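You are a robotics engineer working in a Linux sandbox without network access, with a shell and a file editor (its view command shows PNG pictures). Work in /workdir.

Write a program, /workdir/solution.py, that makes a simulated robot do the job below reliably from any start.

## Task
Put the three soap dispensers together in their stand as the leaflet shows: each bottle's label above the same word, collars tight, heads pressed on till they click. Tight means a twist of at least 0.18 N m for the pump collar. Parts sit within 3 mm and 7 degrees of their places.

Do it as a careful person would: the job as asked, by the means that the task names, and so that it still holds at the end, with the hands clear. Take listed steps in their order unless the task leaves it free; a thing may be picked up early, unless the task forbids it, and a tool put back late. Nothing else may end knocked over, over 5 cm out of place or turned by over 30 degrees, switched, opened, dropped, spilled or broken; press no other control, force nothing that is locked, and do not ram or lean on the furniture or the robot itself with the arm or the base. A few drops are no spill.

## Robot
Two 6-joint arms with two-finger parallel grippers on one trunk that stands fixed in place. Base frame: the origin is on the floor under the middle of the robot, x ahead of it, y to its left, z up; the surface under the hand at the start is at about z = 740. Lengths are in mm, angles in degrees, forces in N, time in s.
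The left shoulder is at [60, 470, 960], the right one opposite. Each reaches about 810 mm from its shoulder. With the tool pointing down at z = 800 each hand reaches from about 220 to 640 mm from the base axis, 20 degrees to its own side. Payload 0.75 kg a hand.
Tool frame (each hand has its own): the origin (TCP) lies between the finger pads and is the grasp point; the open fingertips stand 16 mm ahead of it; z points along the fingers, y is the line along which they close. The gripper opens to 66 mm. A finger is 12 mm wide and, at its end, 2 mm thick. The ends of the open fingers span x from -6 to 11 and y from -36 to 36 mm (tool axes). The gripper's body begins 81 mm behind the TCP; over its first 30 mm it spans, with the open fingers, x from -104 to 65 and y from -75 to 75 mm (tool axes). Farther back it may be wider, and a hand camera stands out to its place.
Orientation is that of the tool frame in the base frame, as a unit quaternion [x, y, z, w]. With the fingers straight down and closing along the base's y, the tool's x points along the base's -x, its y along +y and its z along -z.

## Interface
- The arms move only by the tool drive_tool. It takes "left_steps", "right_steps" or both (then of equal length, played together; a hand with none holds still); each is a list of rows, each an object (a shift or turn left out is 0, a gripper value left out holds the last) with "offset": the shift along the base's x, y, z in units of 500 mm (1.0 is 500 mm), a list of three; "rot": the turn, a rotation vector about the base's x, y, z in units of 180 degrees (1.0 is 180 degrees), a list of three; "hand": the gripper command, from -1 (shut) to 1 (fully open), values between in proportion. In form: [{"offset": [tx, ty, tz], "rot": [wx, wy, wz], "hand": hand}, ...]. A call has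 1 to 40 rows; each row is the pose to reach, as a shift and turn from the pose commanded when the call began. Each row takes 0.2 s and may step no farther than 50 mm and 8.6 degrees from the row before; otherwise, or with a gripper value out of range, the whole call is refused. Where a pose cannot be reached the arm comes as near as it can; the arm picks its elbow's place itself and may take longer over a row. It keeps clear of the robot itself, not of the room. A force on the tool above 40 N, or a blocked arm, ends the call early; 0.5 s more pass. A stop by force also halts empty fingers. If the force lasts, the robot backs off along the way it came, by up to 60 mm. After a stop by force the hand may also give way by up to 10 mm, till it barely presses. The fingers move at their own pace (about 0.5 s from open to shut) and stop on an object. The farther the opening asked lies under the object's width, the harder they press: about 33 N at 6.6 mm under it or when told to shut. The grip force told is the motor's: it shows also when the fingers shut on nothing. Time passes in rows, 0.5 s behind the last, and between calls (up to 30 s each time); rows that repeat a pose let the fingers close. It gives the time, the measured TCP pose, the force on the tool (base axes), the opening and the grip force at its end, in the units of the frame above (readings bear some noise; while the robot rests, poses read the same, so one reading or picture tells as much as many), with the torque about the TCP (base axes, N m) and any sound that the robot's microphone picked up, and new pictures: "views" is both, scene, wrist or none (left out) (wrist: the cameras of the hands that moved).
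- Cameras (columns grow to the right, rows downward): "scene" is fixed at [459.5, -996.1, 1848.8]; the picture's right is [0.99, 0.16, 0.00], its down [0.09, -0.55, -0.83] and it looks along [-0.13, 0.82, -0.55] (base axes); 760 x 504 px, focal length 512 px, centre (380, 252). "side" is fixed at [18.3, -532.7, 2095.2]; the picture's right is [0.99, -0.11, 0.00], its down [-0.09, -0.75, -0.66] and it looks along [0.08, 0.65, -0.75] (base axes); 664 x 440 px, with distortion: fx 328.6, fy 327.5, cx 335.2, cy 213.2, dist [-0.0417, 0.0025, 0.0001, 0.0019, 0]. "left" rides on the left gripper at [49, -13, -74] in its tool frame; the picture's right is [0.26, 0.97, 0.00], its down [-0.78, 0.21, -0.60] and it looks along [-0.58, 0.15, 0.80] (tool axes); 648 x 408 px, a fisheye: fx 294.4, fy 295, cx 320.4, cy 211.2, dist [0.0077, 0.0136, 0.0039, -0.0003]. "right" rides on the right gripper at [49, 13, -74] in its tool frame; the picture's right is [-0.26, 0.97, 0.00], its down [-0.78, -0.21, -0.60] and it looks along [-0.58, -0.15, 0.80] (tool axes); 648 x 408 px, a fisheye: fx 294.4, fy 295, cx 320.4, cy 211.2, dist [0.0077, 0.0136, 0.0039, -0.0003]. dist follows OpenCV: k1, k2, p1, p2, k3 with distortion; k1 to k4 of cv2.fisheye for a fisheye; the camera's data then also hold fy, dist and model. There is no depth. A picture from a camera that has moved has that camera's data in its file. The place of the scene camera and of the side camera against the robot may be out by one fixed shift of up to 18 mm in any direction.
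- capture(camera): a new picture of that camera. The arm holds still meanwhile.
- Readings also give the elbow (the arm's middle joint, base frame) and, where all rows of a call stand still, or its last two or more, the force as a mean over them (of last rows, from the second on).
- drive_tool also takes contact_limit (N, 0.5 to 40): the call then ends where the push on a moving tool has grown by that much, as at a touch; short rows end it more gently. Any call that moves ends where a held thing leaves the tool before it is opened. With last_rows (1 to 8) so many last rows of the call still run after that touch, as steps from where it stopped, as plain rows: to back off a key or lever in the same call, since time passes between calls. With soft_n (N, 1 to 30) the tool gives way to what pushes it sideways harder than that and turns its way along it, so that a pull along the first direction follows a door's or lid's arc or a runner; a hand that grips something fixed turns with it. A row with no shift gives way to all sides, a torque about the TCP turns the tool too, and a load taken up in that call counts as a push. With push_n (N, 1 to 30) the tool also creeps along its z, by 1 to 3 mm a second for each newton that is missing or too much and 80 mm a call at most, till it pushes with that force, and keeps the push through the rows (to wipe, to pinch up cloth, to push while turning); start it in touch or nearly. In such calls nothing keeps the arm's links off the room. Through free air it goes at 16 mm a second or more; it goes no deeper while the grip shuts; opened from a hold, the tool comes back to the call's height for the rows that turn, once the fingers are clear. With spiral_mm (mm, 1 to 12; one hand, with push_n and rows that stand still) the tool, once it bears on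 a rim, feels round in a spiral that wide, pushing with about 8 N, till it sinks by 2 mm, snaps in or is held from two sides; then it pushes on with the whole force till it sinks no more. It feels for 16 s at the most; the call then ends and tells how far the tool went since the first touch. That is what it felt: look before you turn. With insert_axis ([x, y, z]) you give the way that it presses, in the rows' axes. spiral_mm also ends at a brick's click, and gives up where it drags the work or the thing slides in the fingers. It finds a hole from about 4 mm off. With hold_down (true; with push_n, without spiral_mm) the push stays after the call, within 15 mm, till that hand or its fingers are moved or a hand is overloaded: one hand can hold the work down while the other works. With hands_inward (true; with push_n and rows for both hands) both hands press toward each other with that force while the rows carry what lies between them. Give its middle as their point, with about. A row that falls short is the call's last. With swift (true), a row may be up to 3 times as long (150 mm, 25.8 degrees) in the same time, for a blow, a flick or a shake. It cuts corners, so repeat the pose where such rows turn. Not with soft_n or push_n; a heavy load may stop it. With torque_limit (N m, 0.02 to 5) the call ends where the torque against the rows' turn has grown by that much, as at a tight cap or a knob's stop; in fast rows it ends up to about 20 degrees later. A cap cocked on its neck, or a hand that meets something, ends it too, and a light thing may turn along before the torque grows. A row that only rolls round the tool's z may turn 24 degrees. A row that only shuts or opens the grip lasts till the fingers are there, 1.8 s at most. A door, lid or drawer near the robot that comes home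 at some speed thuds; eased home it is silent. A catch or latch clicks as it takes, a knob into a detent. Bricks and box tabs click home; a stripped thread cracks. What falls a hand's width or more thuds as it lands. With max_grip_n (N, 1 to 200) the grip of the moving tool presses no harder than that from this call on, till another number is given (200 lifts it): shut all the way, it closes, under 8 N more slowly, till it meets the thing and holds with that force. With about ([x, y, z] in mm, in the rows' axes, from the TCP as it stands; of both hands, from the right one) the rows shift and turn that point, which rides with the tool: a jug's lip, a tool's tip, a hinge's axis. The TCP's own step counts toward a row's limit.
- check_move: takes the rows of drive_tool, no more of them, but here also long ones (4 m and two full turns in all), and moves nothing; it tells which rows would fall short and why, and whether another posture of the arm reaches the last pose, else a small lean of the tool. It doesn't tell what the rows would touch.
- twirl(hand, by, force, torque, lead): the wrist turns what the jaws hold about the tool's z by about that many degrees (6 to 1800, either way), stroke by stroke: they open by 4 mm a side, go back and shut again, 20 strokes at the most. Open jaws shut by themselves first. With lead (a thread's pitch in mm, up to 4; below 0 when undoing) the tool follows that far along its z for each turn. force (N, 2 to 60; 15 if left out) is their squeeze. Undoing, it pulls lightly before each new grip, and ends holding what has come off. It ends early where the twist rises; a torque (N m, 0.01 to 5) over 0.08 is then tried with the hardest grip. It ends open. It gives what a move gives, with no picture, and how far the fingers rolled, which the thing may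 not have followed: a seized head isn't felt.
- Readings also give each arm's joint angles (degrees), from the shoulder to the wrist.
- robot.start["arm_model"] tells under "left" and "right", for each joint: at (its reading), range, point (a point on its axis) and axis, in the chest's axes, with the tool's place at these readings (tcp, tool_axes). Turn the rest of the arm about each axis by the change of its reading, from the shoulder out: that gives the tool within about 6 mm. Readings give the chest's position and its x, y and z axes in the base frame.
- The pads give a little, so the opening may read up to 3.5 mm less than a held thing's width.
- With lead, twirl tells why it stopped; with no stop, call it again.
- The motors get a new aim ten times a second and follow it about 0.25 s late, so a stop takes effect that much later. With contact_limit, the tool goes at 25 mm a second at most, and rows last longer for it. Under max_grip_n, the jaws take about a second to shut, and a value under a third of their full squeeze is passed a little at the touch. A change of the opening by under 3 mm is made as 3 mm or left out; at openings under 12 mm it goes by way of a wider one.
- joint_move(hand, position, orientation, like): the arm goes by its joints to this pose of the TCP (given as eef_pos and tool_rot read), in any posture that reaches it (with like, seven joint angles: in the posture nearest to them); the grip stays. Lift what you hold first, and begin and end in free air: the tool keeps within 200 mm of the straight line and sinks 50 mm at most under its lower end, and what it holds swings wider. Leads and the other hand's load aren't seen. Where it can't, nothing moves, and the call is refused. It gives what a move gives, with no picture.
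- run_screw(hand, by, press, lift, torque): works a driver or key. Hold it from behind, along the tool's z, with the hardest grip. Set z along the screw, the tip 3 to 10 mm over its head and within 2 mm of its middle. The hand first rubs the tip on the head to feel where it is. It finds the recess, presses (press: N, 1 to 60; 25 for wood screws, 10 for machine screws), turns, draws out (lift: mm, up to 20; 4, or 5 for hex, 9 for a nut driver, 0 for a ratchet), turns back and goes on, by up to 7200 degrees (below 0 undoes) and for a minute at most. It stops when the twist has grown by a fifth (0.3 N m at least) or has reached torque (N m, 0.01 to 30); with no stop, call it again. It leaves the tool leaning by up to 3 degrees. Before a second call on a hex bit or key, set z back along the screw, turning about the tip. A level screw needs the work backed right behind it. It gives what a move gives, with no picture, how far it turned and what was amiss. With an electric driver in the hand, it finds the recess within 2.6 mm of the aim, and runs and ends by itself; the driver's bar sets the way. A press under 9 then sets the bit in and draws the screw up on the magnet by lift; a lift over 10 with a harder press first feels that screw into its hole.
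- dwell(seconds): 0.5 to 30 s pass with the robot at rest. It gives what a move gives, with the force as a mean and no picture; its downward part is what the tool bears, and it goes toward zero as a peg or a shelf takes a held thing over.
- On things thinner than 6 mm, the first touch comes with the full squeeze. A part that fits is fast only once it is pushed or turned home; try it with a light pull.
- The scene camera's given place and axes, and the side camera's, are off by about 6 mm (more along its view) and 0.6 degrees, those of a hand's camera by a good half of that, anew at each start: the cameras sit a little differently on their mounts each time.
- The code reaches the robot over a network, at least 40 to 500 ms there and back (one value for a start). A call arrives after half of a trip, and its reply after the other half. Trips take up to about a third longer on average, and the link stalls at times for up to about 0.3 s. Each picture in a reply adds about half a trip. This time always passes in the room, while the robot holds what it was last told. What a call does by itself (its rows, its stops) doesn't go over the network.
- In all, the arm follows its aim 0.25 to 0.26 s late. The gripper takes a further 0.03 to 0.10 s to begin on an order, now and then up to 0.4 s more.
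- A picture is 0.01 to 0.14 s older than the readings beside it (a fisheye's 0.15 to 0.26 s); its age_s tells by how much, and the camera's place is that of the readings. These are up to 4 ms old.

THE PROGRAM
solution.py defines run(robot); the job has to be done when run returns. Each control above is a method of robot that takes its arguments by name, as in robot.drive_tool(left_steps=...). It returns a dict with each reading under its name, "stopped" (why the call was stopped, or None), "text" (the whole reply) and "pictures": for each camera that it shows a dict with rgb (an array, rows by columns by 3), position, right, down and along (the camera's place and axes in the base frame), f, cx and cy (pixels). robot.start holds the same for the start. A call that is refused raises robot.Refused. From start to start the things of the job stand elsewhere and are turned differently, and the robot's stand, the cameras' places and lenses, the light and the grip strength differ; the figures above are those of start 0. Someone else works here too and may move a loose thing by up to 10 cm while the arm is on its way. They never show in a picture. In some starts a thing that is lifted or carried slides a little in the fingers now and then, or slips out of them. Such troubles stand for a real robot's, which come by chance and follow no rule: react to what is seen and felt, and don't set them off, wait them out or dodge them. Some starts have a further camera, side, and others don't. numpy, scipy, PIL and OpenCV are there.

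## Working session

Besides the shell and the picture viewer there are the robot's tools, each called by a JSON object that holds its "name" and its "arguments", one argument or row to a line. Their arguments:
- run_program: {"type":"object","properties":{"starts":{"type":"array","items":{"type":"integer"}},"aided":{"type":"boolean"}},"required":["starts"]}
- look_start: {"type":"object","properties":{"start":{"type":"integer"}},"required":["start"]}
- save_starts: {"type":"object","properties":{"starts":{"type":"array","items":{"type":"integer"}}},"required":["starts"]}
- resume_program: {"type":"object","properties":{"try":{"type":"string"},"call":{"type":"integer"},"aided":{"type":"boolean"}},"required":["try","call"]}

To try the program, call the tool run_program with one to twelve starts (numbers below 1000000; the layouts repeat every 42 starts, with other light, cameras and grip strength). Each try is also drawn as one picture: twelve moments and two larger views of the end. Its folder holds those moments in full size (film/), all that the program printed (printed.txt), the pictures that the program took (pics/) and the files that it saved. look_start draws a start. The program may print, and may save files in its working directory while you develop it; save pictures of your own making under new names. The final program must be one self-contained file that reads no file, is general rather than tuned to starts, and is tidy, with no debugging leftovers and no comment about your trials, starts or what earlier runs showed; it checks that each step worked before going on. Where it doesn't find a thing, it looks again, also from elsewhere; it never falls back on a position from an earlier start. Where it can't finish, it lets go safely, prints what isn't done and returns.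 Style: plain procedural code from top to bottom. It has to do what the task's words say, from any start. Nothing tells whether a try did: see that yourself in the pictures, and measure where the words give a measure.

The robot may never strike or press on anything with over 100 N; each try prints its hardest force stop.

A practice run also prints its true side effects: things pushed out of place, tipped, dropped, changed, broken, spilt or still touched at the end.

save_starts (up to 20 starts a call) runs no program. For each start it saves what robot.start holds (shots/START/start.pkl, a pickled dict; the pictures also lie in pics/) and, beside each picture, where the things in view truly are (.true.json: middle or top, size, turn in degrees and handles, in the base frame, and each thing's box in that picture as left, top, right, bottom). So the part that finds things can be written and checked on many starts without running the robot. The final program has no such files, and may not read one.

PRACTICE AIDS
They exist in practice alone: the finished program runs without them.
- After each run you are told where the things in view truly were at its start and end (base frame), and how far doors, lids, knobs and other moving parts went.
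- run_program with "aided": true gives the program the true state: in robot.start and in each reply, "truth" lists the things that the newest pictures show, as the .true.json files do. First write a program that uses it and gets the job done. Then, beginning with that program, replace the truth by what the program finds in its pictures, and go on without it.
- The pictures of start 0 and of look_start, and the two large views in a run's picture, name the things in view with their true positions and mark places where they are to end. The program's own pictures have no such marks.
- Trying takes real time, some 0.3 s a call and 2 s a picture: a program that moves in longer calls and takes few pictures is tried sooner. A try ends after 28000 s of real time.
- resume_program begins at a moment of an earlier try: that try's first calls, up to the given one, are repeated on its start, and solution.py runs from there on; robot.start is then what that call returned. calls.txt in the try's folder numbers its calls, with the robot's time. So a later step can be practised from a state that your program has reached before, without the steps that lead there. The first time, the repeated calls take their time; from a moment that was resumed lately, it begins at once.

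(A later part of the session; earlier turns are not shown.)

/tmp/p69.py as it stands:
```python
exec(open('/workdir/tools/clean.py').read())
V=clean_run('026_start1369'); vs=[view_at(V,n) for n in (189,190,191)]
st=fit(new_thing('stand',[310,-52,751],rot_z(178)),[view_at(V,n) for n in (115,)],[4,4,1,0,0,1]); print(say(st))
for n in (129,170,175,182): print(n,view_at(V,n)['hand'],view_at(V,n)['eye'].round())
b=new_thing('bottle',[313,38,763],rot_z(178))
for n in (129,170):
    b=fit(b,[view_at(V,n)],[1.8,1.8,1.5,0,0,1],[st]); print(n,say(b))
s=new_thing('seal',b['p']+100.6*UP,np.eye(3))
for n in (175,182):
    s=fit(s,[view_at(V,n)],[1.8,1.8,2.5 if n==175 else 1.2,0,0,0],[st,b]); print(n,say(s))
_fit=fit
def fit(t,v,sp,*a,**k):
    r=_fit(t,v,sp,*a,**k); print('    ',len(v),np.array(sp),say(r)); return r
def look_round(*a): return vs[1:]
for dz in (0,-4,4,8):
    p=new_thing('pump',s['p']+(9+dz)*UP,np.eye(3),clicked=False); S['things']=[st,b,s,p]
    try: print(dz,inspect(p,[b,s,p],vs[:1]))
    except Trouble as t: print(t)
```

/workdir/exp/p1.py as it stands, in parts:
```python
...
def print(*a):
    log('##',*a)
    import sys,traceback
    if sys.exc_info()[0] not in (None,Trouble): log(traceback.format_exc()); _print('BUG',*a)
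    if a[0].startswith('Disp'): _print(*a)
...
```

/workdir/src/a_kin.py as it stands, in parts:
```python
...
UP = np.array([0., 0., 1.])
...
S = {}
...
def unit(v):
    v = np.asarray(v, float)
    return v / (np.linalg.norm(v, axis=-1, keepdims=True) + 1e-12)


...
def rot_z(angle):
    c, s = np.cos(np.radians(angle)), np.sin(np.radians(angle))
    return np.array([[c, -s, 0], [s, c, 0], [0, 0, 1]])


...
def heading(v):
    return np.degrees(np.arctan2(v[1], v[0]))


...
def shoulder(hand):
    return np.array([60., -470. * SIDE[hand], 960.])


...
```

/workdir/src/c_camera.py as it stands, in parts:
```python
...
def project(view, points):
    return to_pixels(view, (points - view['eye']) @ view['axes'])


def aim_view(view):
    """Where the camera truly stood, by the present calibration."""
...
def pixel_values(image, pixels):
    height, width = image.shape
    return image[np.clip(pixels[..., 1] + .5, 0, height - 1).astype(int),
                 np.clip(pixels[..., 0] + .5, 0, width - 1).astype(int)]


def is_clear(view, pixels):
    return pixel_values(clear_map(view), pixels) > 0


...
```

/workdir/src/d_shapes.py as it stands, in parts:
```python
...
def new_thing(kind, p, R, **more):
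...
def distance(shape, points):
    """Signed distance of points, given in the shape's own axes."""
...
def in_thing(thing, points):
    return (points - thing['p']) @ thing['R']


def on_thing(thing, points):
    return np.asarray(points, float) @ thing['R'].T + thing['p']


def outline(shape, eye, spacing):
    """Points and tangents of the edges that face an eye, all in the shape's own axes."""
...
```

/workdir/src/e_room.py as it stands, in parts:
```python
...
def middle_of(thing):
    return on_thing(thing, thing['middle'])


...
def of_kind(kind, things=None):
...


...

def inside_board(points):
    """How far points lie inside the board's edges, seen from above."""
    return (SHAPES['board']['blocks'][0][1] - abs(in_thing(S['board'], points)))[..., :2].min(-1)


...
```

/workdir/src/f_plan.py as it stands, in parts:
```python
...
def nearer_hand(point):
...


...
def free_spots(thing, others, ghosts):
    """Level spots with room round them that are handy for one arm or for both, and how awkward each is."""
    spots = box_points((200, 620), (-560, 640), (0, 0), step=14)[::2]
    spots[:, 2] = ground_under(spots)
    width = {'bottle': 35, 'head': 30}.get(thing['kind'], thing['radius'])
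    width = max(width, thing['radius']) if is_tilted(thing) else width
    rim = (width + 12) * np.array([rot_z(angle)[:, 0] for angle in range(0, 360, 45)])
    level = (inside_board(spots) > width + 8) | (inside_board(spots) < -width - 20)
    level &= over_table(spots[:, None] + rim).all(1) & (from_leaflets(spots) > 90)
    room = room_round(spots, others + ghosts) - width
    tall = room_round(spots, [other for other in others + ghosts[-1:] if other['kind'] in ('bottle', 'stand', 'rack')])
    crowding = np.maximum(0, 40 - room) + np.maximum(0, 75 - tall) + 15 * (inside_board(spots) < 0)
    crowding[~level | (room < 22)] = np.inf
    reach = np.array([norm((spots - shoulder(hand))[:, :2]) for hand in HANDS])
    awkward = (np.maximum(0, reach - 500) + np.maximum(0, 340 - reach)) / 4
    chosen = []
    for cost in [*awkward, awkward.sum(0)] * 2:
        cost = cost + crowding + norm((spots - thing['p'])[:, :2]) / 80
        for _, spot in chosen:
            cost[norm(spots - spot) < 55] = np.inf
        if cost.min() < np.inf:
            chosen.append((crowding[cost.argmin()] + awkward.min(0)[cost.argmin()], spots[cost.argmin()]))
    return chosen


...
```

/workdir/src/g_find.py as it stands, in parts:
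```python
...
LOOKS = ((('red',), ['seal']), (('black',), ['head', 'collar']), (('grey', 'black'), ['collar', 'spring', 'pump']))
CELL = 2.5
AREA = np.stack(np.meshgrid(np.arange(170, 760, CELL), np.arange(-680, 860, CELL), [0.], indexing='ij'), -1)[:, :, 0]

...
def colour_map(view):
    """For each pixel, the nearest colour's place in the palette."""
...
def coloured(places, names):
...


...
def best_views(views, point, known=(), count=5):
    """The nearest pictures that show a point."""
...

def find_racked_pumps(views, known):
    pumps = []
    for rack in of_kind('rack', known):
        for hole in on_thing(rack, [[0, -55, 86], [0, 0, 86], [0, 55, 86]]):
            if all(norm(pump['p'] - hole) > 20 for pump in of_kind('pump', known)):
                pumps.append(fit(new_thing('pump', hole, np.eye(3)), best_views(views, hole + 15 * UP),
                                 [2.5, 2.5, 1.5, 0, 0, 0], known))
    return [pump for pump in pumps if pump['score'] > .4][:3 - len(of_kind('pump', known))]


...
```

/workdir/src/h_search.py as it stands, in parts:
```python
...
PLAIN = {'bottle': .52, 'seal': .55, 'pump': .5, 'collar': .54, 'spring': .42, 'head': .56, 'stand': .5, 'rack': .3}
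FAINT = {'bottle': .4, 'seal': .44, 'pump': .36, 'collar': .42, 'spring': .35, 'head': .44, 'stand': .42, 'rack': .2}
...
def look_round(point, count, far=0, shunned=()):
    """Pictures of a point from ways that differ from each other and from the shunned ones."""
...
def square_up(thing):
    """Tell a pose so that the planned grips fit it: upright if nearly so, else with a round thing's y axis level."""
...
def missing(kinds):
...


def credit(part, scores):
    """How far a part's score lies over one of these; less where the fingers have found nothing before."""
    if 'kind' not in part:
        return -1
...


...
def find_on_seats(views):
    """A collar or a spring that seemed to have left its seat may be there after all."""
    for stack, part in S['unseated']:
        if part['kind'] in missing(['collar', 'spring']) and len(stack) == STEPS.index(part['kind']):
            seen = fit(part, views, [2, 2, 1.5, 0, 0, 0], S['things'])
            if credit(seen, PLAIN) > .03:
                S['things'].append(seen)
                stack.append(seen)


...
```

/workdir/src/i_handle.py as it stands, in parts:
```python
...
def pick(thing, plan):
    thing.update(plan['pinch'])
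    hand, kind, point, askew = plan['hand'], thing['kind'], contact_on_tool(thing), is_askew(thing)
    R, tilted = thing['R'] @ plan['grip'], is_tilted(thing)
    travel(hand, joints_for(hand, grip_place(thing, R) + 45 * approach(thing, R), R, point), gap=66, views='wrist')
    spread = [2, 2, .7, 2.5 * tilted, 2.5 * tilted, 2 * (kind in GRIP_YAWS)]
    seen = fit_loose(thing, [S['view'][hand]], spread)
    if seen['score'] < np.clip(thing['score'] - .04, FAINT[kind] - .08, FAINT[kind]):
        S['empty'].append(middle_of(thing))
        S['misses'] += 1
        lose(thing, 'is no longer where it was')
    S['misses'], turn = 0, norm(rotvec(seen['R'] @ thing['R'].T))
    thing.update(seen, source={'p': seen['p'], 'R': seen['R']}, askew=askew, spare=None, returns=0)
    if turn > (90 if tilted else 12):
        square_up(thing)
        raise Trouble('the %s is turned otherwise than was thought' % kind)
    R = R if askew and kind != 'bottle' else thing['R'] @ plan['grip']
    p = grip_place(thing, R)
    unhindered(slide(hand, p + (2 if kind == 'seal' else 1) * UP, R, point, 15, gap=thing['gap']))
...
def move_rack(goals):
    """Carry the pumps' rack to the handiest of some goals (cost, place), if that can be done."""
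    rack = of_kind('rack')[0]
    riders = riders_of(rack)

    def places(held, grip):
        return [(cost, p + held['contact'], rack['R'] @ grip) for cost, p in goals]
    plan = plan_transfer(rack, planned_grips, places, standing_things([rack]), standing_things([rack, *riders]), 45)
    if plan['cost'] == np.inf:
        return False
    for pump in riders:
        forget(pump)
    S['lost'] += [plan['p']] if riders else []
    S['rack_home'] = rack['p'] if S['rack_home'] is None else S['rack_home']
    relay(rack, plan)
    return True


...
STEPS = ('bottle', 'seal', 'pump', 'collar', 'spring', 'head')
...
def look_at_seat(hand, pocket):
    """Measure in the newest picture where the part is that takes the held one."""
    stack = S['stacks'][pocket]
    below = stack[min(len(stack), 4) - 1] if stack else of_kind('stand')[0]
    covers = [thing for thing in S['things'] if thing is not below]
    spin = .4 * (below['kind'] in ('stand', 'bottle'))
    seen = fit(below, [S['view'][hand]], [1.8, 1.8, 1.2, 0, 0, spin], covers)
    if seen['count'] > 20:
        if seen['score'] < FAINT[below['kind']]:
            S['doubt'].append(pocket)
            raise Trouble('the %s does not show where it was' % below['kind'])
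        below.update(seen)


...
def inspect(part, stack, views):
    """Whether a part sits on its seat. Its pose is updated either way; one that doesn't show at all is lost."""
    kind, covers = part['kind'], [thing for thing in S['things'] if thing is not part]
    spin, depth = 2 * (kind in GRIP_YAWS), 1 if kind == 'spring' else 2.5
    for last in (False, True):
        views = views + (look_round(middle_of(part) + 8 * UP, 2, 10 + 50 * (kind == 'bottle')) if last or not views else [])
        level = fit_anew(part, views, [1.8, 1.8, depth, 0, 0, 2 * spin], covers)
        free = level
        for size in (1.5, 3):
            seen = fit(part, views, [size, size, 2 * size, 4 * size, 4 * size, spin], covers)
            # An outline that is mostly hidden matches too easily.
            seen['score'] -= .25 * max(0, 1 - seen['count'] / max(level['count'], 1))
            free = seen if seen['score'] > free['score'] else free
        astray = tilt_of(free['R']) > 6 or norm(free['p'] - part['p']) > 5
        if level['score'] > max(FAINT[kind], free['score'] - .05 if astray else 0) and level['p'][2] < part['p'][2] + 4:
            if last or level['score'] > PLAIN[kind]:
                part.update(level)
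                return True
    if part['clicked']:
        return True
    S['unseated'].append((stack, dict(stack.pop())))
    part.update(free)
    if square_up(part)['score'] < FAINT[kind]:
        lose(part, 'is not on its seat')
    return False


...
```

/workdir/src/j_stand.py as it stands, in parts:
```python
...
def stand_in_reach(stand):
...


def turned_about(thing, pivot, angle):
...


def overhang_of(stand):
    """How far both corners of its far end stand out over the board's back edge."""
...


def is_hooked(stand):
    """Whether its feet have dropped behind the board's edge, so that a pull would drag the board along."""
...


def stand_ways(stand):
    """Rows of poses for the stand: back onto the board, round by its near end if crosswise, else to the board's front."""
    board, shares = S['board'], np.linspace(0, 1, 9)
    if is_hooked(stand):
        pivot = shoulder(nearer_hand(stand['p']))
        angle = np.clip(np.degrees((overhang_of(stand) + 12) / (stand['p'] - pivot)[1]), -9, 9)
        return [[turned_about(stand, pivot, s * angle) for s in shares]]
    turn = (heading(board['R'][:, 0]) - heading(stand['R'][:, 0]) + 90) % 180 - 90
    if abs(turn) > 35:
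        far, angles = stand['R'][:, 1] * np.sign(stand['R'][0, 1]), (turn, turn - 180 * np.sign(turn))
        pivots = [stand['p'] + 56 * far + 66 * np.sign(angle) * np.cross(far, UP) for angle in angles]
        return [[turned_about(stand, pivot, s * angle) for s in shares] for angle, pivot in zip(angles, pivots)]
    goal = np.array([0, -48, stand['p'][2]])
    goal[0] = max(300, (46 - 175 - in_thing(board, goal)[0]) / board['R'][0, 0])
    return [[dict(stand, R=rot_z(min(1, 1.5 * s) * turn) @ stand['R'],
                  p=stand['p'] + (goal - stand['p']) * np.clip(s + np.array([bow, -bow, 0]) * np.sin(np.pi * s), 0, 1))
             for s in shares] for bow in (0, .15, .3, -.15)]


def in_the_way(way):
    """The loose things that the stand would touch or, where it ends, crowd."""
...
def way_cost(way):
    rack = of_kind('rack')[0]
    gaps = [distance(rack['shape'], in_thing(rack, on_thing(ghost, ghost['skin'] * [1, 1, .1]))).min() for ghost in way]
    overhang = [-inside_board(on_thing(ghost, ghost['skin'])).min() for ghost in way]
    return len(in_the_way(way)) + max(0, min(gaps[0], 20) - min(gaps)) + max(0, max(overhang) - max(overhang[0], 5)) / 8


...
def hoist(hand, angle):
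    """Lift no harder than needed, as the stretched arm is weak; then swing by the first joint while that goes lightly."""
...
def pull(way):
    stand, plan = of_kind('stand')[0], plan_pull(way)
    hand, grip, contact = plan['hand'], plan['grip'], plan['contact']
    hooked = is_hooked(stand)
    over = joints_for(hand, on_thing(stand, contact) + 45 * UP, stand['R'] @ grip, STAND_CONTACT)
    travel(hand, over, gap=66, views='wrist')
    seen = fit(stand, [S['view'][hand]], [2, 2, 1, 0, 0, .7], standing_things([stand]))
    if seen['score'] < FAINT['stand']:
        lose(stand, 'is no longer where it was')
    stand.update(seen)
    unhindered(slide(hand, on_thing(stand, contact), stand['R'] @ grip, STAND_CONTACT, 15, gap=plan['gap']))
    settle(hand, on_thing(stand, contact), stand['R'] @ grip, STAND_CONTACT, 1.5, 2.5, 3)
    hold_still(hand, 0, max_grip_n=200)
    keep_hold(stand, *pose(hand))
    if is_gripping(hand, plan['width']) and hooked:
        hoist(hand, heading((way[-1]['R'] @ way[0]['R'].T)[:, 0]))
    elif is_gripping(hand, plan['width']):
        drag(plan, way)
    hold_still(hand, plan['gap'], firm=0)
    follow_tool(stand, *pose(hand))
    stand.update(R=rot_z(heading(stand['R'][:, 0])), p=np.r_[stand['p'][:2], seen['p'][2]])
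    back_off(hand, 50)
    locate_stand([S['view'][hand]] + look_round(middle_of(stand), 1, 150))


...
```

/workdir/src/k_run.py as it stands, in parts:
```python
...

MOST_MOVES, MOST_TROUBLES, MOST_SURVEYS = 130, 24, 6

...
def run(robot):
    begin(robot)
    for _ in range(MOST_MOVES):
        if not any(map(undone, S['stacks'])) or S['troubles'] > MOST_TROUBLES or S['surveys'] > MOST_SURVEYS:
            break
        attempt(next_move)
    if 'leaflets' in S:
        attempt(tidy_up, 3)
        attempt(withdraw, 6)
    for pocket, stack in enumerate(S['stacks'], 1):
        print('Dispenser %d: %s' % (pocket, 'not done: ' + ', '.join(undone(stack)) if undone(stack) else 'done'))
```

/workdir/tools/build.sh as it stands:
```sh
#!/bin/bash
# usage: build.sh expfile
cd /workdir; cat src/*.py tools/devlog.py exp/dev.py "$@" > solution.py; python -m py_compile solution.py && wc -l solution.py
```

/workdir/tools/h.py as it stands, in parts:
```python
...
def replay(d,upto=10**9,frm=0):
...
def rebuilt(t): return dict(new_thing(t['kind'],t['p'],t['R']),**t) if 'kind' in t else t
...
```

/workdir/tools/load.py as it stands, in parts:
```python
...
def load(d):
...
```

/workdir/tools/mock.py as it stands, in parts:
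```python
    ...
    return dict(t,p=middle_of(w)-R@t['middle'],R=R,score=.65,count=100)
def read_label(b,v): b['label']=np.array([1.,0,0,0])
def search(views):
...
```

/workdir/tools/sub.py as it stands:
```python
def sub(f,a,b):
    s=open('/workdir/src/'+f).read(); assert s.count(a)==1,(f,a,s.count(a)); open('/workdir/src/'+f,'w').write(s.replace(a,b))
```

```bash
cd /workdir; python - <<'E'
exec(open('/workdir/tools/sub.py').read())
sub('e_room.py','''def inside_board(points):''','''def covers_of(part):
    """What may hide a part. They count as a little lower for a pump, whose thin flange lies right on its seat."""
    return [dict(thing, p=thing['p'] - 5 * UP * (part['kind'] == 'pump')) for thing in S['things'] if thing is not part]


def inside_board(points):''')
sub('g_find.py','''def find_racked_pumps(views, known):
''','''def flange_shows(part, views):
    """Whether a seal's or a pump's flange has its colour from above; a bare neck or hole has much the same outline."""
    if part['kind'] not in FLANGES:
        return True
    level, names = FLANGES[part['kind']]
    ring, shares = on_thing(part, [rot_z(angle) @ [9.5, 0, level] for angle in range(0, 360, 20)]), []
    for view in views:
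        pixels = project(view, ring)
        if is_clear(view, pixels).mean() > .7 and unit(view['eye'] - part['p']) @ part['R'][:, 2] > .5:
            shares.append(coloured(pixel_values(colour_map(view), pixels)[is_clear(view, pixels)], names).mean())
    return not shares or np.median(shares) > .4


def find_racked_pumps(views, known):
''')
sub('g_find.py','''CELL = 2.5
''','''# The height and the colours of a flange's top.
FLANGES = {'seal': (9, ('red',)), 'pump': (1.8, ('grey', 'table', 'wood'))}
CELL = 2.5
''')
sub('g_find.py','''                pumps.append(fit(new_thing('pump', hole, np.eye(3)), best_views(views, hole + 15 * UP),
                                 [2.5, 2.5, 1.5, 0, 0, 0], known))
    return [pump for pump in pumps if pump['score'] > .4][:3 - len(of_kind('pump', known))]
''','''                near = best_views(views, hole + 15 * UP)
                pump = fit(new_thing('pump', hole, np.eye(3)), near, [2.5, 2.5, 1.5, 0, 0, 0], known)
                pumps += [pump] if pump['score'] > .36 and flange_shows(pump, near) else []
    return pumps[:3 - len(of_kind('pump', known))]
''')
sub('h_search.py','''    """A collar or a spring that seemed to have left its seat may be there after all."""
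    for stack, part in S['unseated']:
        if part['kind'] in missing(['collar', 'spring']) and len(stack) == STEPS.index(part['kind']):
            seen = fit(part, views, [2, 2, 1.5, 0, 0, 0], S['things'])
            if credit(seen, PLAIN) > .03:
''','''    """A part that seemed to have left its seat may be there after all."""
    for stack, part in S['unseated']:
        if part['kind'] in missing(['seal', 'pump', 'collar', 'spring']) and len(stack) == STEPS.index(part['kind']):
            near = best_views(views, middle_of(part) + 40 * UP * (part['kind'] == 'pump'))
            seen = fit(part, near, [2, 2, 1.5, 0, 0, 0], covers_of(part))
            if credit(seen, FAINT if part['kind'] in FLANGES else PLAIN) > .03 and flange_shows(seen, near):
''')
sub('i_handle.py','''    covers = [thing for thing in S['things'] if thing is not below]
    spin = .4 * (below['kind'] in ('stand', 'bottle'))
    seen = fit(below, [S['view'][hand]], [1.8, 1.8, 1.2, 0, 0, spin], covers)
''','''    spin = .4 * (below['kind'] in ('stand', 'bottle'))
    seen = fit(below, [S['view'][hand]], [1.8, 1.8, 1.2, 0, 0, spin], covers_of(below))
''')
sub('i_handle.py','''    kind, covers = part['kind'], [thing for thing in S['things'] if thing is not part]
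''','''    kind, covers = part['kind'], covers_of(part)
''')
sub('i_handle.py','''            if last or level['score'] > PLAIN[kind]:
''','''            if (last or level['score'] > PLAIN[kind]) and flange_shows(level, views):
''')
sub('i_handle.py','''    if square_up(part)['score'] < FAINT[kind]:
''','''    if square_up(part)['score'] < FAINT[kind] or not flange_shows(part, views):
''')
sub('i_handle.py','''        S['misses'] += 1
''','''        # A pump in the rack moves only with the rack, so then all is looked for afresh.
        S['misses'] += 3 if kind == 'pump' and not tilted else 1
''')
sub('j_stand.py','''def stand_ways(stand):
    """Rows of poses for the stand: back onto the board, round by its near end if crosswise, else to the board's front."""
    board, shares = S['board'], np.linspace(0, 1, 9)
    if is_hooked(stand):
        pivot = shoulder(nearer_hand(stand['p']))
        angle = np.clip(np.degrees((overhang_of(stand) + 12) / (stand['p'] - pivot)[1]), -9, 9)
        return [[turned_about(stand, pivot, s * angle) for s in shares]]
''','''def closing_on_rack(way):
    """By how much the stand would come nearer to the rack than 20 mm, or than it is."""
    rack = of_kind('rack')[0]
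    gaps = [distance(rack['shape'], in_thing(rack, on_thing(ghost, ghost['skin'] * [1, 1, .1]))).min() for ghost in way]
    return max(0, min(gaps[0], 20) - min(gaps))


def stand_ways(stand):
    """Rows of poses for the stand: back onto the board, round by its near end if crosswise, else to the board's front.

    Where the rack is in the way of the first of these, the stand goes along the board's edge before."""
    board, shares = S['board'], np.linspace(0, 1, 9)
    if is_hooked(stand):
        pivot, along = shoulder(nearer_hand(stand['p'])), board['R'][:, 1]
        angle = np.clip(np.degrees((overhang_of(stand) + 12) / (stand['p'] - pivot)[1]), -9, 9)
        swung = [turned_about(stand, pivot, s * angle) for s in shares]
        along = along * np.sign((stand['p'] - of_kind('rack')[0]['p']) @ along)
        return [swung if closing_on_rack(swung) < 6 else [dict(stand, p=stand['p'] + 60 * s * along) for s in shares[::2]]]
''')
sub('j_stand.py','''    rack = of_kind('rack')[0]
    gaps = [distance(rack['shape'], in_thing(rack, on_thing(ghost, ghost['skin'] * [1, 1, .1]))).min() for ghost in way]
    overhang = [-inside_board(on_thing(ghost, ghost['skin'])).min() for ghost in way]
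    return len(in_the_way(way)) + max(0, min(gaps[0], 20) - min(gaps)) + max''','''    overhang = [-inside_board(on_thing(ghost, ghost['skin'])).min() for ghost in way]
    return len(in_the_way(way)) + closing_on_rack(way) + max''')
sub('j_stand.py','''    hooked = is_hooked(stand)
''','''    turn = heading((way[-1]['R'] @ way[0]['R'].T)[:, 0])
    lifting = is_hooked(stand) and abs(turn) > .1
''')
sub('j_stand.py',''' and hooked:
        hoist(hand, heading((way[-1]['R'] @ way[0]['R'].T)[:, 0]))
''',''' and lifting:
        hoist(hand, turn)
''')
sub('k_run.py','MOST_MOVES, MOST_TROUBLES, MOST_SURVEYS = 130, 24, 6','MOST_MOVES, MOST_TROUBLES, MOST_SURVEYS, MOST_TIME = 130, 24, 6, 3000')
sub('k_run.py','''        if not any(map(undone, S['stacks'])) or S['troubles'] > MOST_TROUBLES or S['surveys'] > MOST_SURVEYS:
''','''        hopeless = S['troubles'] > MOST_TROUBLES or S['surveys'] > MOST_SURVEYS or S['reply']['clock'] > MOST_TIME
        if hopeless or not any(map(undone, S['stacks'])):
''')
E
cat > /tmp/rk.py <<'E'
exec(open('/workdir/tools/clean.py').read())
def share(part,views):
    level,names=FLANGES['pump']; ring=on_thing(part,[rot_z(a)@[9.5,0,level] for a in range(0,360,20)]); sh=[]
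    for view in views:
        px=project(view,ring)
        if is_clear(view,px).mean()>.7 and unit(view['eye']-part['p'])@part['R'][:,2]>.5: sh.append(coloured(pixel_values(colour_map(view),px)[is_clear(view,px)],names).mean())
    return '%d:%.2f'%(len(sh),np.median(sh) if sh else -1)
for d in sys.argv[1:]:
    L=load(d); n0=[l[0] for l in L if l[1]=='note' and l[2]=='cal'][0]; L,V=replay(d,n0); S.update([l[3] for l in L if l[1]=='note' and l[2]=='cal'][0])
    for v in V: aim_view(v)
    sc=[l[3] for l in L if l[1]=='note' and l[2]=='scene'][0]; T=[rebuilt(t) for t in sc['things']]; rack=of_kind('rack',T)[0]; known=[t for t in T if t['kind'] in('rack','stand','bottle')]; o=[]
    for hole in on_thing(rack, [[0, -55, 86], [0, 0, 86], [0, 55, 86]]):
        near=best_views(V,hole+15*UP); p=fit(new_thing('pump',hole,np.eye(3)),near,[2.5,2.5,1.5,0,0,0],known); o.append('s%.2f %s'%(p['score'],share(p,near)))
    print(d,o,flush=True)
E
(timeout 550 python /tmp/rk.py $(ls -d runs/022_* runs/025_*) > /tmp/o1 2>&1 &  timeout 550 python /tmp/rk.py $(ls -d runs/024_* runs/023_*) > /tmp/o2 2>&1; wait); cat /tmp/o1 /tmp/o2; python /tmp/p69.py | grep -v "^     "
```

```text
runs/022_start1183 ['s0.62 5:1.00', 's0.65 5:1.00', 's0.64 5:1.00']
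runs/022_start1184 ['s0.62 4:1.00', 's0.62 5:1.00', 's0.63 5:1.00']
runs/022_start1186 ['s0.65 4:1.00', 's0.67 5:1.00', 's0.66 5:1.00']
runs/022_start1189 ['s0.66 4:1.00', 's0.61 5:1.00', 's0.65 5:1.00']
runs/022_start1192 ['s0.67 5:1.00', 's0.66 3:1.00', 's0.67 5:1.00']
runs/022_start1195 ['s0.62 4:1.00', 's0.64 5:1.00', 's0.67 5:1.00']
runs/022_start1197 ['s0.70 5:1.00', 's0.69 5:1.00', 's0.65 4:1.00']
runs/022_start1199 ['s0.64 5:1.00', 's0.66 4:1.00', 's0.70 5:1.00']
runs/022_start1204 ['s0.68 5:1.00', 's0.63 4:1.00', 's0.67 5:1.00']
runs/022_start1207 ['s0.65 5:1.00', 's0.69 5:1.00', 's0.70 5:1.00']
runs/022_start1208 ['s0.68 4:1.00', 's0.67 5:1.00', 's0.63 5:1.00']
runs/022_start1216 ['s0.63 5:1.00', 's0.63 5:1.00', 's0.68 5:1.00']
runs/025_start1308 ['s0.67 5:1.00', 's0.67 5:1.00', 's0.68 5:1.00']
runs/025_start1314 ['s0.64 5:1.00', 's0.65 5:1.00', 's0.65 5:1.00']
runs/025_start1316 ['s0.65 4:1.00', 's0.67 5:1.00', 's0.69 5:1.00']
runs/025_start1317 ['s0.63 4:1.00', 's0.66 5:1.00', 's0.64 5:1.00']
runs/025_start1322 ['s0.63 5:1.00', 's0.71 5:1.00', 's0.65 3:1.00']
runs/025_start1324 ['s0.64 4:1.00', 's0.64 4:1.00', 's0.62 5:1.00']
runs/025_start1327 ['s0.68 5:1.00', 's0.66 5:1.00', 's0.67 5:1.00']
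runs/025_start1328 ['s0.65 5:1.00', 's0.62 4:1.00', 's0.65 5:1.00']
runs/025_start1329 ['s0.63 5:1.00', 's0.66 5:1.00', 's0.67 5:1.00']
runs/025_start1332 ['s0.67 4:1.00', 's0.63 3:1.00', 's0.64 4:1.00']
runs/025_start1335 ['s0.60 3:1.00', 's0.63 5:1.00', 's0.64 4:1.00']
runs/025_start1339 ['s0.58 5:1.00', 's0.65 4:1.00', 's0.61 5:1.00']
runs/023_start1218 ['s0.64 5:1.00', 's0.66 5:1.00', 's0.65 5:1.00']
runs/023_start1219 ['s0.65 3:1.00', 's0.68 5:1.00', 's0.68 5:1.00']
runs/023_start1220 ['s0.67 5:1.00', 's0.68 5:1.00', 's0.67 5:1.00']
runs/023_start1221 ['s0.63 5:1.00', 's0.65 5:1.00', 's0.68 4:1.00']
runs/023_start1222 ['s0.65 5:1.00', 's0.66 5:1.00', 's0.67 5:1.00']
runs/023_start1223 ['s0.65 5:1.00', 's0.67 5:1.00', 's0.67 5:1.00']
runs/023_start1226 ['s0.65 4:1.00', 's0.65 5:1.00', 's0.67 5:1.00']
runs/023_start1227 ['s0.65 5:1.00', 's0.63 4:1.00', 's0.65 5:1.00']
runs/023_start1229 ['s0.64 5:1.00', 's0.62 5:1.00', 's0.64 5:1.00']
runs/023_start1235 ['s0.67 5:1.00', 's0.66 4:1.00', 's0.68 5:1.00']
runs/023_start1247 ['s0.65 5:1.00', 's0.64 5:1.00', 's0.63 5:1.00']
runs/023_start1249 ['s0.62 5:1.00', 's0.64 5:1.00', 's0.65 5:1.00']
runs/024_start1268 ['s0.66 5:1.00', 's0.66 5:1.00', 's0.66 5:1.00']
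runs/024_start1269 ['s0.64 5:1.00', 's0.65 3:1.00', 's0.66 5:1.00']
runs/024_start1277 ['s0.64 5:1.00', 's0.67 5:1.00', 's0.68 5:1.00']
runs/024_start1278 ['s0.67 5:1.00', 's0.69 5:1.00', 's0.67 5:1.00']
runs/024_start1281 ['s0.67 5:1.00', 's0.66 5:1.00', 's0.65 4:1.00']
runs/024_start1284 ['s0.65 5:1.00', 's0.68 5:1.00', 's0.61 4:1.00']
runs/024_start1291 ['s0.63 5:1.00', 's0.65 5:1.00', 's0.67 5:1.00']
runs/024_start1295 ['s0.64 5:1.00', 's0.65 5:1.00', 's0.63 5:1.00']
runs/024_start1296 ['s0.67 5:1.00', 's0.63 5:1.00', 's0.65 5:1.00']
runs/024_start1297 ['s0.59 5:1.00', 's0.65 4:1.00', 's0.64 5:1.00']
runs/024_start1298 ['s0.66 5:1.00', 's0.68 5:1.00', 's0.69 5:1.00']
runs/024_start1301 ['s0.65 5:1.00', 's0.63 5:1.00', 's0.63 5:1.00']
stand [310. -52. 751.] yaw 178 tilt 0.0 s0.00/0
129 left [307.  79. 960.]
170 left [296.  44. 977.]
175 left [284.  70. 999.]
182 right [ 265.  -14. 1045.]
129 bottle [314.1  34.2 766.5] yaw 178 tilt 0.0 s0.66/200
170 bottle [313.1  35.4 766.4] yaw 178 tilt 0.0 s0.69/127
175 seal [313.3  35.4 867.8] yaw 0 tilt 0.0 s0.78/133
182 seal [311.7  35.4 867.6] yaw 0 tilt 0.0 s0.71/119
0 True
-4 True
4 True
8 True
```

```bash
cd /workdir; python - <<'E'
exec(open('/workdir/tools/sub.py').read())
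sub('g_find.py',"pump['score'] > .36 and","pump['score'] > .4 and")
sub('g_find.py',"def flange_shows(part, views):","def flange_shows(part, views, if_unseen=True):")
sub('g_find.py',"    return not shares or np.median(shares) > .4\n","    return np.median(shares) > .4 if shares else if_unseen\n")
sub('h_search.py',"and flange_shows(seen, near):","and flange_shows(seen, near, False):")
E
cat > exp/s1.py <<'E'
_nm1=next_move
def next_move():
    if of_kind('stand') and stand_in_reach(of_kind('stand')[0]) or S['reply']['clock']>500:
        for t in of_kind('rack'): look_round(middle_of(t),1,150)
        S['troubles']=99; return
    _nm1()
E
EXP="p1" timeout 550 python tools/mock.py 15 31 2>&1 | tail -8; grep -n "PULL\|RELAY" /tmp/mock/15/dev.txt | cut -c1-170; tools/build.sh exp/p1.py exp/s1.py
```

```text
15 20 [6, 6, 6] relays 11 pulls 3 troubles 6 calls 386 t 955 cpu 34 []
31 20 [6, 6, 6] relays 8 pulls 3 troubles 6 calls 366 t 870 cpu 32 []
1:0 0s PULL stand [608.4 136.7 749.2] yaw -180 tilt 0 None s0.60 to stand [608.2 196.7 749.2] yaw -180 tilt 0
12:11 23s RELAY collar [509.  104.4 750. ] yaw 43 tilt 0 None s0.60 left cost 18 grip -75/12 to [322.  68. 750.] lean 0 cpu 2
16:18 41s PULL stand [608.2 196.7 749.2] yaw -180 tilt 0 None s0.65 to stand [581.6 148.9 749.2] yaw 175 tilt 0
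34:36 75s RELAY bottleg [485.6 318.  749.4] yaw -83 tilt 0 None s0.60 left cost 1 grip 90/0 to [552. 500. 750.] lean 0 cpu 3
38:43 94s RELAY head [424.4 -93.4 749.3] yaw -5 tilt 0 None s0.60 right cost 2 grip 20/0 to [ 444. -225.  750.] lean 0 cpu 3
44:51 116s RELAY head [313.8  -9.4 749.7] yaw -91 tilt 0 None s0.60 left cost 0 grip 20/0 to [403. 347. 750.] lean 0 cpu 4
50:59 140s RELAY head [ 357.1 -102.3  750.8] yaw -172 tilt 0 None s0.60 right cost 5 grip -160/0 to [ 444. -141.  750.] lean 0 cpu 5
56:67 161s RELAY head [ 443.9 -141.4  749.7] yaw -150 tilt 0 None s0.65 right cost 5 grip -160/0 to [ 444. -141.  750.] lean 0 cpu 5
62:74 176s RELAY head [ 443.9 -141.4  749.7] yaw -150 tilt 0 None s0.65 right cost 5 grip -160/0 to [ 444. -141.  750.] lean 0 cpu 6
68:81 191s RELAY collar [421.4 -19.1 749.8] yaw 11 tilt 0 None s0.60 left cost 27 grip -60/12 to [498. 347. 750.] lean 0 cpu 6
72:89 217s RELAY collar [321.9  67.9 749.7] yaw 15 tilt 0 None s0.65 left cost 1 grip -75/0 to [444. 487. 750.] lean 0 cpu 7
76:96 236s RELAY spring [446.9  91.4 751.5] yaw -3 tilt 0 None s0.60 left cost 2 grip -45/0 to [349. 305. 750.] lean 0 cpu 8
80:103 255s RELAY spring [342.8 147.3 751.8] yaw 2 tilt 0 None s0.60 left cost 7 grip -45/0 to [444. 389. 750.] lean 0 cpu 9
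84:110 273s PULL stand [581.6 148.9 749.2] yaw 175 tilt 0 None s0.65 to stand [331.7 -48.  749.2] yaw -180 tilt 0
2548 solution.py
```

```bash
cd /workdir; grep -n -A12 "##" /tmp/mock/15/dev.txt | cut -c1-170 | head -40
```

```text
141:161 407s ## Setback: 'axes'.
142-161 407s Traceback (most recent call last):
143-  File "/workdir/src/k_run.py", line 74, in attempt
144-    return move()
145-  File "p1", line 50, in next_move
146-    if w['kind']=='collar' and w.get('on'):
147-    
148-  File "/workdir/src/k_run.py", line 56, in next_move
149-    install(kind)
150-    ~~~~~~~^^^^^^
151-  File "/workdir/src/i_handle.py", line 411, in install
152-    return fit_part(part, pocket, plan)
153-  File "/workdir/exp/dev.py", line 16, in g
--
177:171 431s ## Setback: 'axes'.
178-171 431s Traceback (most recent call last):
179-  File "/workdir/src/k_run.py", line 74, in attempt
180-    return move()
181-  File "p1", line 50, in next_move
182-    if w['kind']=='collar' and w.get('on'):
183-    
184-  File "/workdir/src/k_run.py", line 56, in next_move
185-    install(kind)
186-    ~~~~~~~^^^^^^
187-  File "/workdir/src/i_handle.py", line 411, in install
188-    return fit_part(part, pocket, plan)
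189-  File "/workdir/exp/dev.py", line 16, in g
--
213:181 457s ## Setback: 'axes'.
214-181 457s Traceback (most recent call last):
215-  File "/workdir/src/k_run.py", line 74, in attempt
216-    return move()
217-  File "p1", line 50, in next_move
218-    if w['kind']=='collar' and w.get('on'):
219-    
220-  File "/workdir/src/k_run.py", line 56, in next_move
221-    install(kind)
222-    ~~~~~~~^^^^^^
223-  File "/workdir/src/i_handle.py", line 411, in install
224-    return fit_part(part, pocket, plan)
```

```bash
cd /workdir; sed -i 's/^def read_label(b,v)/def flange_shows(*a): return True\ndef read_label(b,v)/' tools/mock.py; sed -i "s/{'bottle': 35, 'head': 30}/{'bottle': 35, 'head': 34}/" src/f_plan.py; (EXP="p1" timeout 550 python tools/mock.py 15 17 2>&1 | tail -8) & (EXP="p1" timeout 550 python tools/mock.py 24 29 2>&1 | tail -8); wait;  tools/build.sh exp/p1.py exp/s1.py
```

```text
15 20 [6, 6, 6] relays 11 pulls 3 troubles 0 calls 385 t 946 cpu 39 []
17 20 [6, 6, 6] relays 10 pulls 1 troubles 0 calls 354 t 881 cpu 87 []
24 20 [6, 6, 6] relays 5 pulls 1 troubles 0 calls 313 t 780 cpu 60 []
29 20 [6, 6, 6] relays 11 pulls 1 troubles 0 calls 367 t 938 cpu 87 []
2548 solution.py
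```

{"name": "run_program", "arguments": {
  "starts": [1401,1443,1485],
  "aided": true
}}

```text
start 1401: the program ran to its end; ended at 358 s after 107 calls; force stops 0; side effects: none; picture: runs/028_start1401/film.png
truly, at the start (base frame, mm): dispenser stand middle [612.0, 137.0, 769.0], turned -89.0 degrees; blue dispenser bottle middle [466.0, 616.0, 805.0], turned -121.0 degrees; neck seal middle [494.0, 429.0, 756.0], turned 48.0 degrees; soap pump middle [566.0, -58.0, 816.0], turned -90.0 degrees; pump spring middle [451.0, 92.0, 760.0], turned 180.0 degrees; green dispenser bottle middle [490.0, 318.0, 805.0], turned 6.0 degrees; soap pump middle [566.0, -113.0, 816.0], turned -90.0 degrees; pump spring middle [297.0, 224.0, 760.0], turned 18.0 degrees; orange dispenser bottle middle [351.0, 432.0, 805.0], turned -148.0 degrees; neck seal middle [393.0, 548.0, 756.0], turned -52.0 degrees; soap pump middle [566.0, -168.0, 816.0], turned -90.0 degrees; pump spring middle [348.0, 147.0, 760.0], turned -131.0 degrees; pump collar middle [513.0, 105.0, 761.0], turned 152.0 degrees; pump head middle [319.0, -20.0, 762.0], turned -1.0 degrees; pump collar middle [426.0, -19.0, 761.0], turned 51.0 degrees; pump head middle [351.0, -104.0, 762.0], turned -81.0 degrees
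truly, at the end (base frame, mm): dispenser stand middle [334.0, -58.0, 769.0], turned -91.0 degrees; blue dispenser bottle middle [466.0, 616.0, 805.0], turned -121.0 degrees; neck seal middle [494.0, 429.0, 756.0], turned 48.0 degrees; soap pump middle [566.0, -58.0, 816.0], turned -90.0 degrees; green dispenser bottle middle [542.0, 501.0, 805.0], turned 1.0 degrees; soap pump middle [566.0, -113.0, 816.0], turned -90.0 degrees; pump spring middle [297.0, 224.0, 760.0], turned 18.0 degrees; orange dispenser bottle middle [351.0, 432.0, 805.0], turned -148.0 degrees; soap pump middle [566.0, -168.0, 816.0], turned -90.0 degrees; pump collar middle [353.0, 292.0, 761.0], turned 21.0 degrees; pump head middle [443.0, 492.0, 762.0], turned 120.0 degrees; pump collar middle [450.0, 346.0, 761.0], turned 118.0 degrees; pump head middle [439.0, -219.0, 762.0], turned -60.0 degrees; pump head middle [498.0, -324.0, 750.0], turned 90.0 degrees; dispenser board middle [465.0, 177.0, 746.0], turned -90.0 degrees
Dispenser 1: not done: bottle, seal, pump, collar, spring, head
Dispenser 2: not done: bottle, seal, pump, collar, spring, head
Dispenser 3: not done: bottle, seal, pump, collar, spring, head

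start 1443: the program ran to its end; ended at 378 s after 96 calls; force stops 0; side effects: none; picture: runs/028_start1443/film.png
truly, at the start (base frame, mm): dispenser stand middle [612.0, 137.0, 769.0], turned -89.0 degrees; blue dispenser bottle middle [466.0, 616.0, 805.0], turned -121.0 degrees; neck seal middle [494.0, 429.0, 756.0], turned 48.0 degrees; soap pump middle [566.0, -58.0, 816.0], turned -90.0 degrees; pump spring middle [451.0, 92.0, 760.0], turned 180.0 degrees; green dispenser bottle middle [490.0, 318.0, 805.0], turned 6.0 degrees; soap pump middle [566.0, -113.0, 816.0], turned -90.0 degrees; pump spring middle [297.0, 224.0, 760.0], turned 18.0 degrees; orange dispenser bottle middle [351.0, 432.0, 805.0], turned -148.0 degrees; neck seal middle [393.0, 548.0, 756.0], turned -52.0 degrees; soap pump middle [566.0, -168.0, 816.0], turned -90.0 degrees; pump spring middle [348.0, 147.0, 760.0], turned -131.0 degrees; pump collar middle [513.0, 105.0, 761.0], turned 152.0 degrees; pump head middle [319.0, -20.0, 762.0], turned -1.0 degrees; pump collar middle [426.0, -19.0, 761.0], turned 51.0 degrees; pump head middle [351.0, -104.0, 762.0], turned -81.0 degrees
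truly, at the end (base frame, mm): dispenser stand middle [343.0, -48.0, 769.0], turned -89.0 degrees; blue dispenser bottle middle [466.0, 616.0, 805.0], turned -121.0 degrees; soap pump middle [566.0, -58.0, 816.0], turned -90.0 degrees; green dispenser bottle middle [378.0, 334.0, 805.0], turned -29.0 degrees; soap pump middle [566.0, -113.0, 816.0], turned -90.0 degrees; orange dispenser bottle middle [351.0, 432.0, 805.0], turned -148.0 degrees; soap pump middle [566.0, -168.0, 816.0], turned -90.0 degrees; pump collar middle [449.0, 486.0, 761.0], turned -31.0 degrees; pump head middle [553.0, 502.0, 762.0], turned 92.0 degrees; pump collar middle [448.0, -225.0, 761.0], turned -113.0 degrees; pump head middle [369.0, -322.0, 750.0], turned -90.0 degrees; pump collar middle [570.0, 383.0, 761.0], turned 122.0 degrees; pump head middle [498.0, -322.0, 750.0], turned 91.0 degrees; dispenser board middle [465.0, 176.0, 746.0], turned -90.0 degrees
Dispenser 1: not done: bottle, seal, pump, collar, spring, head
Dispenser 2: not done: bottle, seal, pump, collar, spring, head
Dispenser 3: not done: bottle, seal, pump, collar, spring, head

start 1485: the program ran to its end; ended at 398 s after 99 calls; force stops 0; side effects: none; picture: runs/028_start1485/film.png
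truly, at the start (base frame, mm): dispenser stand middle [612.0, 137.0, 769.0], turned -89.0 degrees; blue dispenser bottle middle [466.0, 616.0, 805.0], turned -121.0 degrees; neck seal middle [494.0, 429.0, 756.0], turned 48.0 degrees; soap pump middle [566.0, -58.0, 816.0], turned -90.0 degrees; pump spring middle [451.0, 92.0, 760.0], turned 180.0 degrees; green dispenser bottle middle [490.0, 318.0, 805.0], turned 6.0 degrees; neck seal middle [574.0, 614.0, 756.0], turned 177.0 degrees; soap pump middle [566.0, -113.0, 816.0], turned -90.0 degrees; pump spring middle [297.0, 224.0, 760.0], turned 18.0 degrees; orange dispenser bottle middle [351.0, 432.0, 805.0], turned -148.0 degrees; neck seal middle [393.0, 548.0, 756.0], turned -52.0 degrees; soap pump middle [566.0, -168.0, 816.0], turned -90.0 degrees; pump spring middle [348.0, 147.0, 760.0], turned -131.0 degrees; pump collar middle [513.0, 105.0, 761.0], turned 152.0 degrees; pump head middle [319.0, -20.0, 762.0], turned -1.0 degrees; pump collar middle [426.0, -19.0, 761.0], turned 51.0 degrees
truly, at the end (base frame, mm): dispenser stand middle [353.0, -41.0, 769.0], turned -88.0 degrees; blue dispenser bottle middle [466.0, 615.0, 805.0], turned -121.0 degrees; soap pump middle [566.0, -58.0, 816.0], turned -90.0 degrees; pump spring middle [556.0, 555.0, 760.0], turned -120.0 degrees; green dispenser bottle middle [382.0, 333.0, 805.0], turned -29.0 degrees; neck seal middle [574.0, 614.0, 756.0], turned 177.0 degrees; soap pump middle [566.0, -113.0, 816.0], turned -90.0 degrees; pump spring middle [297.0, 224.0, 760.0], turned 18.0 degrees; orange dispenser bottle middle [351.0, 432.0, 805.0], turned -148.0 degrees; neck seal middle [393.0, 548.0, 756.0], turned -52.0 degrees; soap pump middle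 [566.0, -168.0, 816.0], turned -90.0 degrees; pump spring middle [490.0, 347.0, 760.0], turned -87.0 degrees; pump collar middle [558.0, 458.0, 761.0], turned -175.0 degrees; pump head middle [514.0, 513.0, 762.0], turned 91.0 degrees; pump collar middle [435.0, 486.0, 761.0], turned -57.0 degrees; pump head middle [437.0, -218.0, 762.0], turned -60.0 degrees
Dispenser 1: not done: bottle, seal, pump, collar, spring, head
Dispenser 2: not done: bottle, seal, pump, collar, spring, head
Dispenser 3: not done: bottle, seal, pump, collar, spring, head
```

```bash
cd /workdir; for d in runs/028_*; do echo $d; grep -h "PULL\|##\|hoist\|locate" $d/dev.txt | grep -v Disp | cut -c1-170; done | head -70; python - <<'E'
import glob,json,os
for s in (1366,1383):
  print(s)
  for f in sorted(glob.glob('/workdir/runs/026_start%d/pics/*.json'%s)):
    n=int(os.path.basename(f).split('_')[0])
    if n>20 and (s==1366 and n>170 or s==1383 and n<190): print(os.path.basename(f)[:5],*[round(x) for x in json.load(open(f))['position']],end='; ')
E
```

```text
runs/028_start1401
11 57s PULL stand [607.3 136.6 751.1] yaw -179 tilt 0 ('T', [612, 137], -89.0, 0, [752.0, 786.0]) s0.59 to stand [607.2 196.6 751.1] yaw -179 tilt 0
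22 109s     locate_stand stand d [-0.5 -0.7  0.2] [ 0.  -0.   0.7] s0.56/420 ('T', [609, 193], -89.0, 0, [752.0, 786.0])
91 315s PULL stand [601.8 191.7 752.4] yaw -178 tilt 0 ('T', [609, 193], -89.0, 0, [752.0, 786.0]) s0.56 to stand [330.7 -48.  752.4] yaw -180 tilt 0
105 348s     locate_stand stand d [1.1 0.8 1.6] [ 0.  0. -0.] s0.56/360 ('T', [334, -58], -91.0, 0, [752.0, 786.0])
runs/028_start1443
11 62s PULL stand [607.5 137.  750.9] yaw -179 tilt 0 ('T', [612, 137], -89.0, 0, [752.0, 786.0]) s0.58 to stand [607.4 197.  750.9] yaw -179 tilt 0
22 120s     locate_stand stand d [ 1.1 -0.6 -0. ] [ 0.   0.  -0.1] s0.57/416 ('T', [602, 183], -91.0, 0, [752.0, 786.0])
80 330s PULL stand [596.4 182.5 751.7] yaw 180 tilt 0 ('T', [602, 183], -91.0, 0, [752.0, 786.0]) s0.57 to stand [330.6 -48.  751.7] yaw -180 tilt 0
94 367s     locate_stand stand d [1.5 0.4 1.9] [0.  0.  0.2] s0.54/355 ('T', [343, -48], -89.0, 0, [752.0, 786.0])
runs/028_start1485
11 64s PULL stand [607.5 137.6 749.5] yaw -179 tilt 0 ('T', [612, 137], -89.0, 0, [752.0, 786.0]) s0.57 to stand [607.3 197.6 749.5] yaw -179 tilt 0
22 123s     locate_stand stand d [ 0.   0.3 -0.1] [0.  0.  0.2] s0.57/403 ('T', [602, 181], -90.0, 0, [752.0, 786.0])
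81 338s PULL stand [596.5 181.8 750. ] yaw 180 tilt 0 ('T', [602, 181], -90.0, 0, [752.0, 786.0]) s0.57 to stand [330.8 -48.  750. ] yaw -180 tilt 0
97 388s     locate_stand stand d [1.2 1.3 1.5] [0.  0.  0.2] s0.56/350 ('T', [353, -41], -88.0, 0, [752.0, 786.0])
1366
176_l 343 -1 986; 177_l 477 426 890; 182_l 362 52 977; 187_l 347 76 998; 189_r 517 -49 918; 195_r 516 -51 912; 196_r 404 -118 916; 198_l 485 160 918; 199_l 597 245 831; 201_l 551 149 860; 202_l 552 150 861; 203_l 560 264 849; 204_l 569 141 850; 205_l 484 82 908; 207_l 535 201 832; 209_r 554 -138 934; 213_r 312 -56 1015; 220_r 334 -17 967; 221_r 537 -155 952; 225_r 317 -197 1031; 232_r 338 -172 985; 234_l 290 235 1076; 234_r 294 -137 1075; 235_l 283 430 1074; 235_r 286 31 1074; 236_l 297 615 1072; 236_r 399 -90 1053; 237_l 506 708 1064; 237_r 428 -118 1053; 240_l 499 475 1067; 240_r 450 -283 1062; 241_l 456 423 1060; 241_r 427 -337 1062; 242_l 481 248 1066; 242_r 299 -374 1077; 243_l 428 219 1051; 243_r 471 -228 1063; 244_l 436 173 1062; 244_r 309 -327 1006; 246_l 283 67 1072; 246_r 358 -272 1014; 248_r 557 -84 921; 252_r 250 -65 1000; 263_r 297 -52 954; 265_l 364 430 894; 271_l 343 -81 1031; 278_l 381 -109 1017; 280_r 352 -151 994; 308_r 352 -151 985; 311_l 509 474 881; 314_l 348 -10 1007; 324_l 346 -5 992; 326_r 348 -67 993; 357_r 351 -66 985; 359_l 523 632 889; 362_l 359 55 1014; 373_l 348 75 997; 374_l 344 74 994; 405_l 343 74 987; 406_l 368 569 879; 409_l 347 -9 990; 413_l 342 -1 995; 416_l 342 -2 996; 430_l 342 0 1003; 438_l 343 1 997; 441_l 342 0 998; 443_l 369 565 891; 446_l 368 565 886; 447_l 318 299 905; 455_l 361 -21 1032; 466_l 401 -42 1040; 468_l 305 591 894; 474_l 354 44 1016; 485_l 335 53 1020; 487_r 440 -207 887; 490_r 372 -136 1014; 496_r 357 -152 1017; 497_r 460 -64 883; 501_r 356 2 1006; 509_r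 341 12 1018; 510_r 546 -232 884; 513_r 442 -134 1010; 520_r 459 -131 1023; 521_r 483 -136 1049; 522_r 385 -281 958; 525_l 484 471 898; 530_l 397 62 1019; 541_l 424 74 1031; 542_l 454 96 1046; 543_l 265 96 1007; 1383
024_l 308 212 891; 029_l 356 445 889; 033_l 355 447 885; 036_r 438 -243 894; 040_r 403 -204 898; 044_r 402 -204 892; 047_l 372 246 895; 051_l 428 494 896; 055_l 428 491 890; 056_l 301 78 890; 060_l 409 416 890; 064_l 413 414 888; 067_r 310 -141 895; 070_r 302 -292 881; 074_r 302 -292 876; 077_l 396 156 891; 080_l 389 544 889; 084_l 389 545 884; 085_l 474 236 901; 101_l 288 -21 904; 103_l 170 -68 1014; 104_l 298 378 956; 108_l 335 243 954; 111_l 335 242 950; 113_l 348 276 964; 117_l 348 -110 966; 125_l 345 -135 962; 126_l 548 552 942; 130_l 321 -18 950; 132_l 547 552 940; 136_l 554 553 953; 137_l 623 622 963; 142_l 347 -55 961; 151_l 349 -85 960; 152_l 566 515 953; 156_l 324 56 956; 165_l 327 83 961; 166_l 533 566 846; 170_l 292 -95 933; 175_l 282 -75 931; 180_l 284 -76 959; 181_l 549 320 878; 184_l 308 -31 964; 
```

```bash
cd /workdir; python - <<'E'
import cv2,glob,numpy as np
fs=[]
for s,ns in ((1366,(189,195,196,209,248,406,409,413,416,430,438,441)),(1383,(126,130,132,137))):
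    for n in ns: fs+=glob.glob('/workdir/runs/026_start%d/pics/%03d_*.png'%(s,n))[:1]
ims=[]
for f in fs:
    im=cv2.imread(f)[0:300,120:520][::-1,::-1]; im=cv2.resize(im,None,fx=.8,fy=.8,interpolation=cv2.INTER_AREA); cv2.putText(im,f[-22:-4],(3,14),0,.5,(0,255,255),1); ims.append(im)
cv2.imwrite('view/a.png',np.vstack([np.hstack(ims[i:i+4]) for i in range(0,16,4)]))
E
```

```text
(no output)
```

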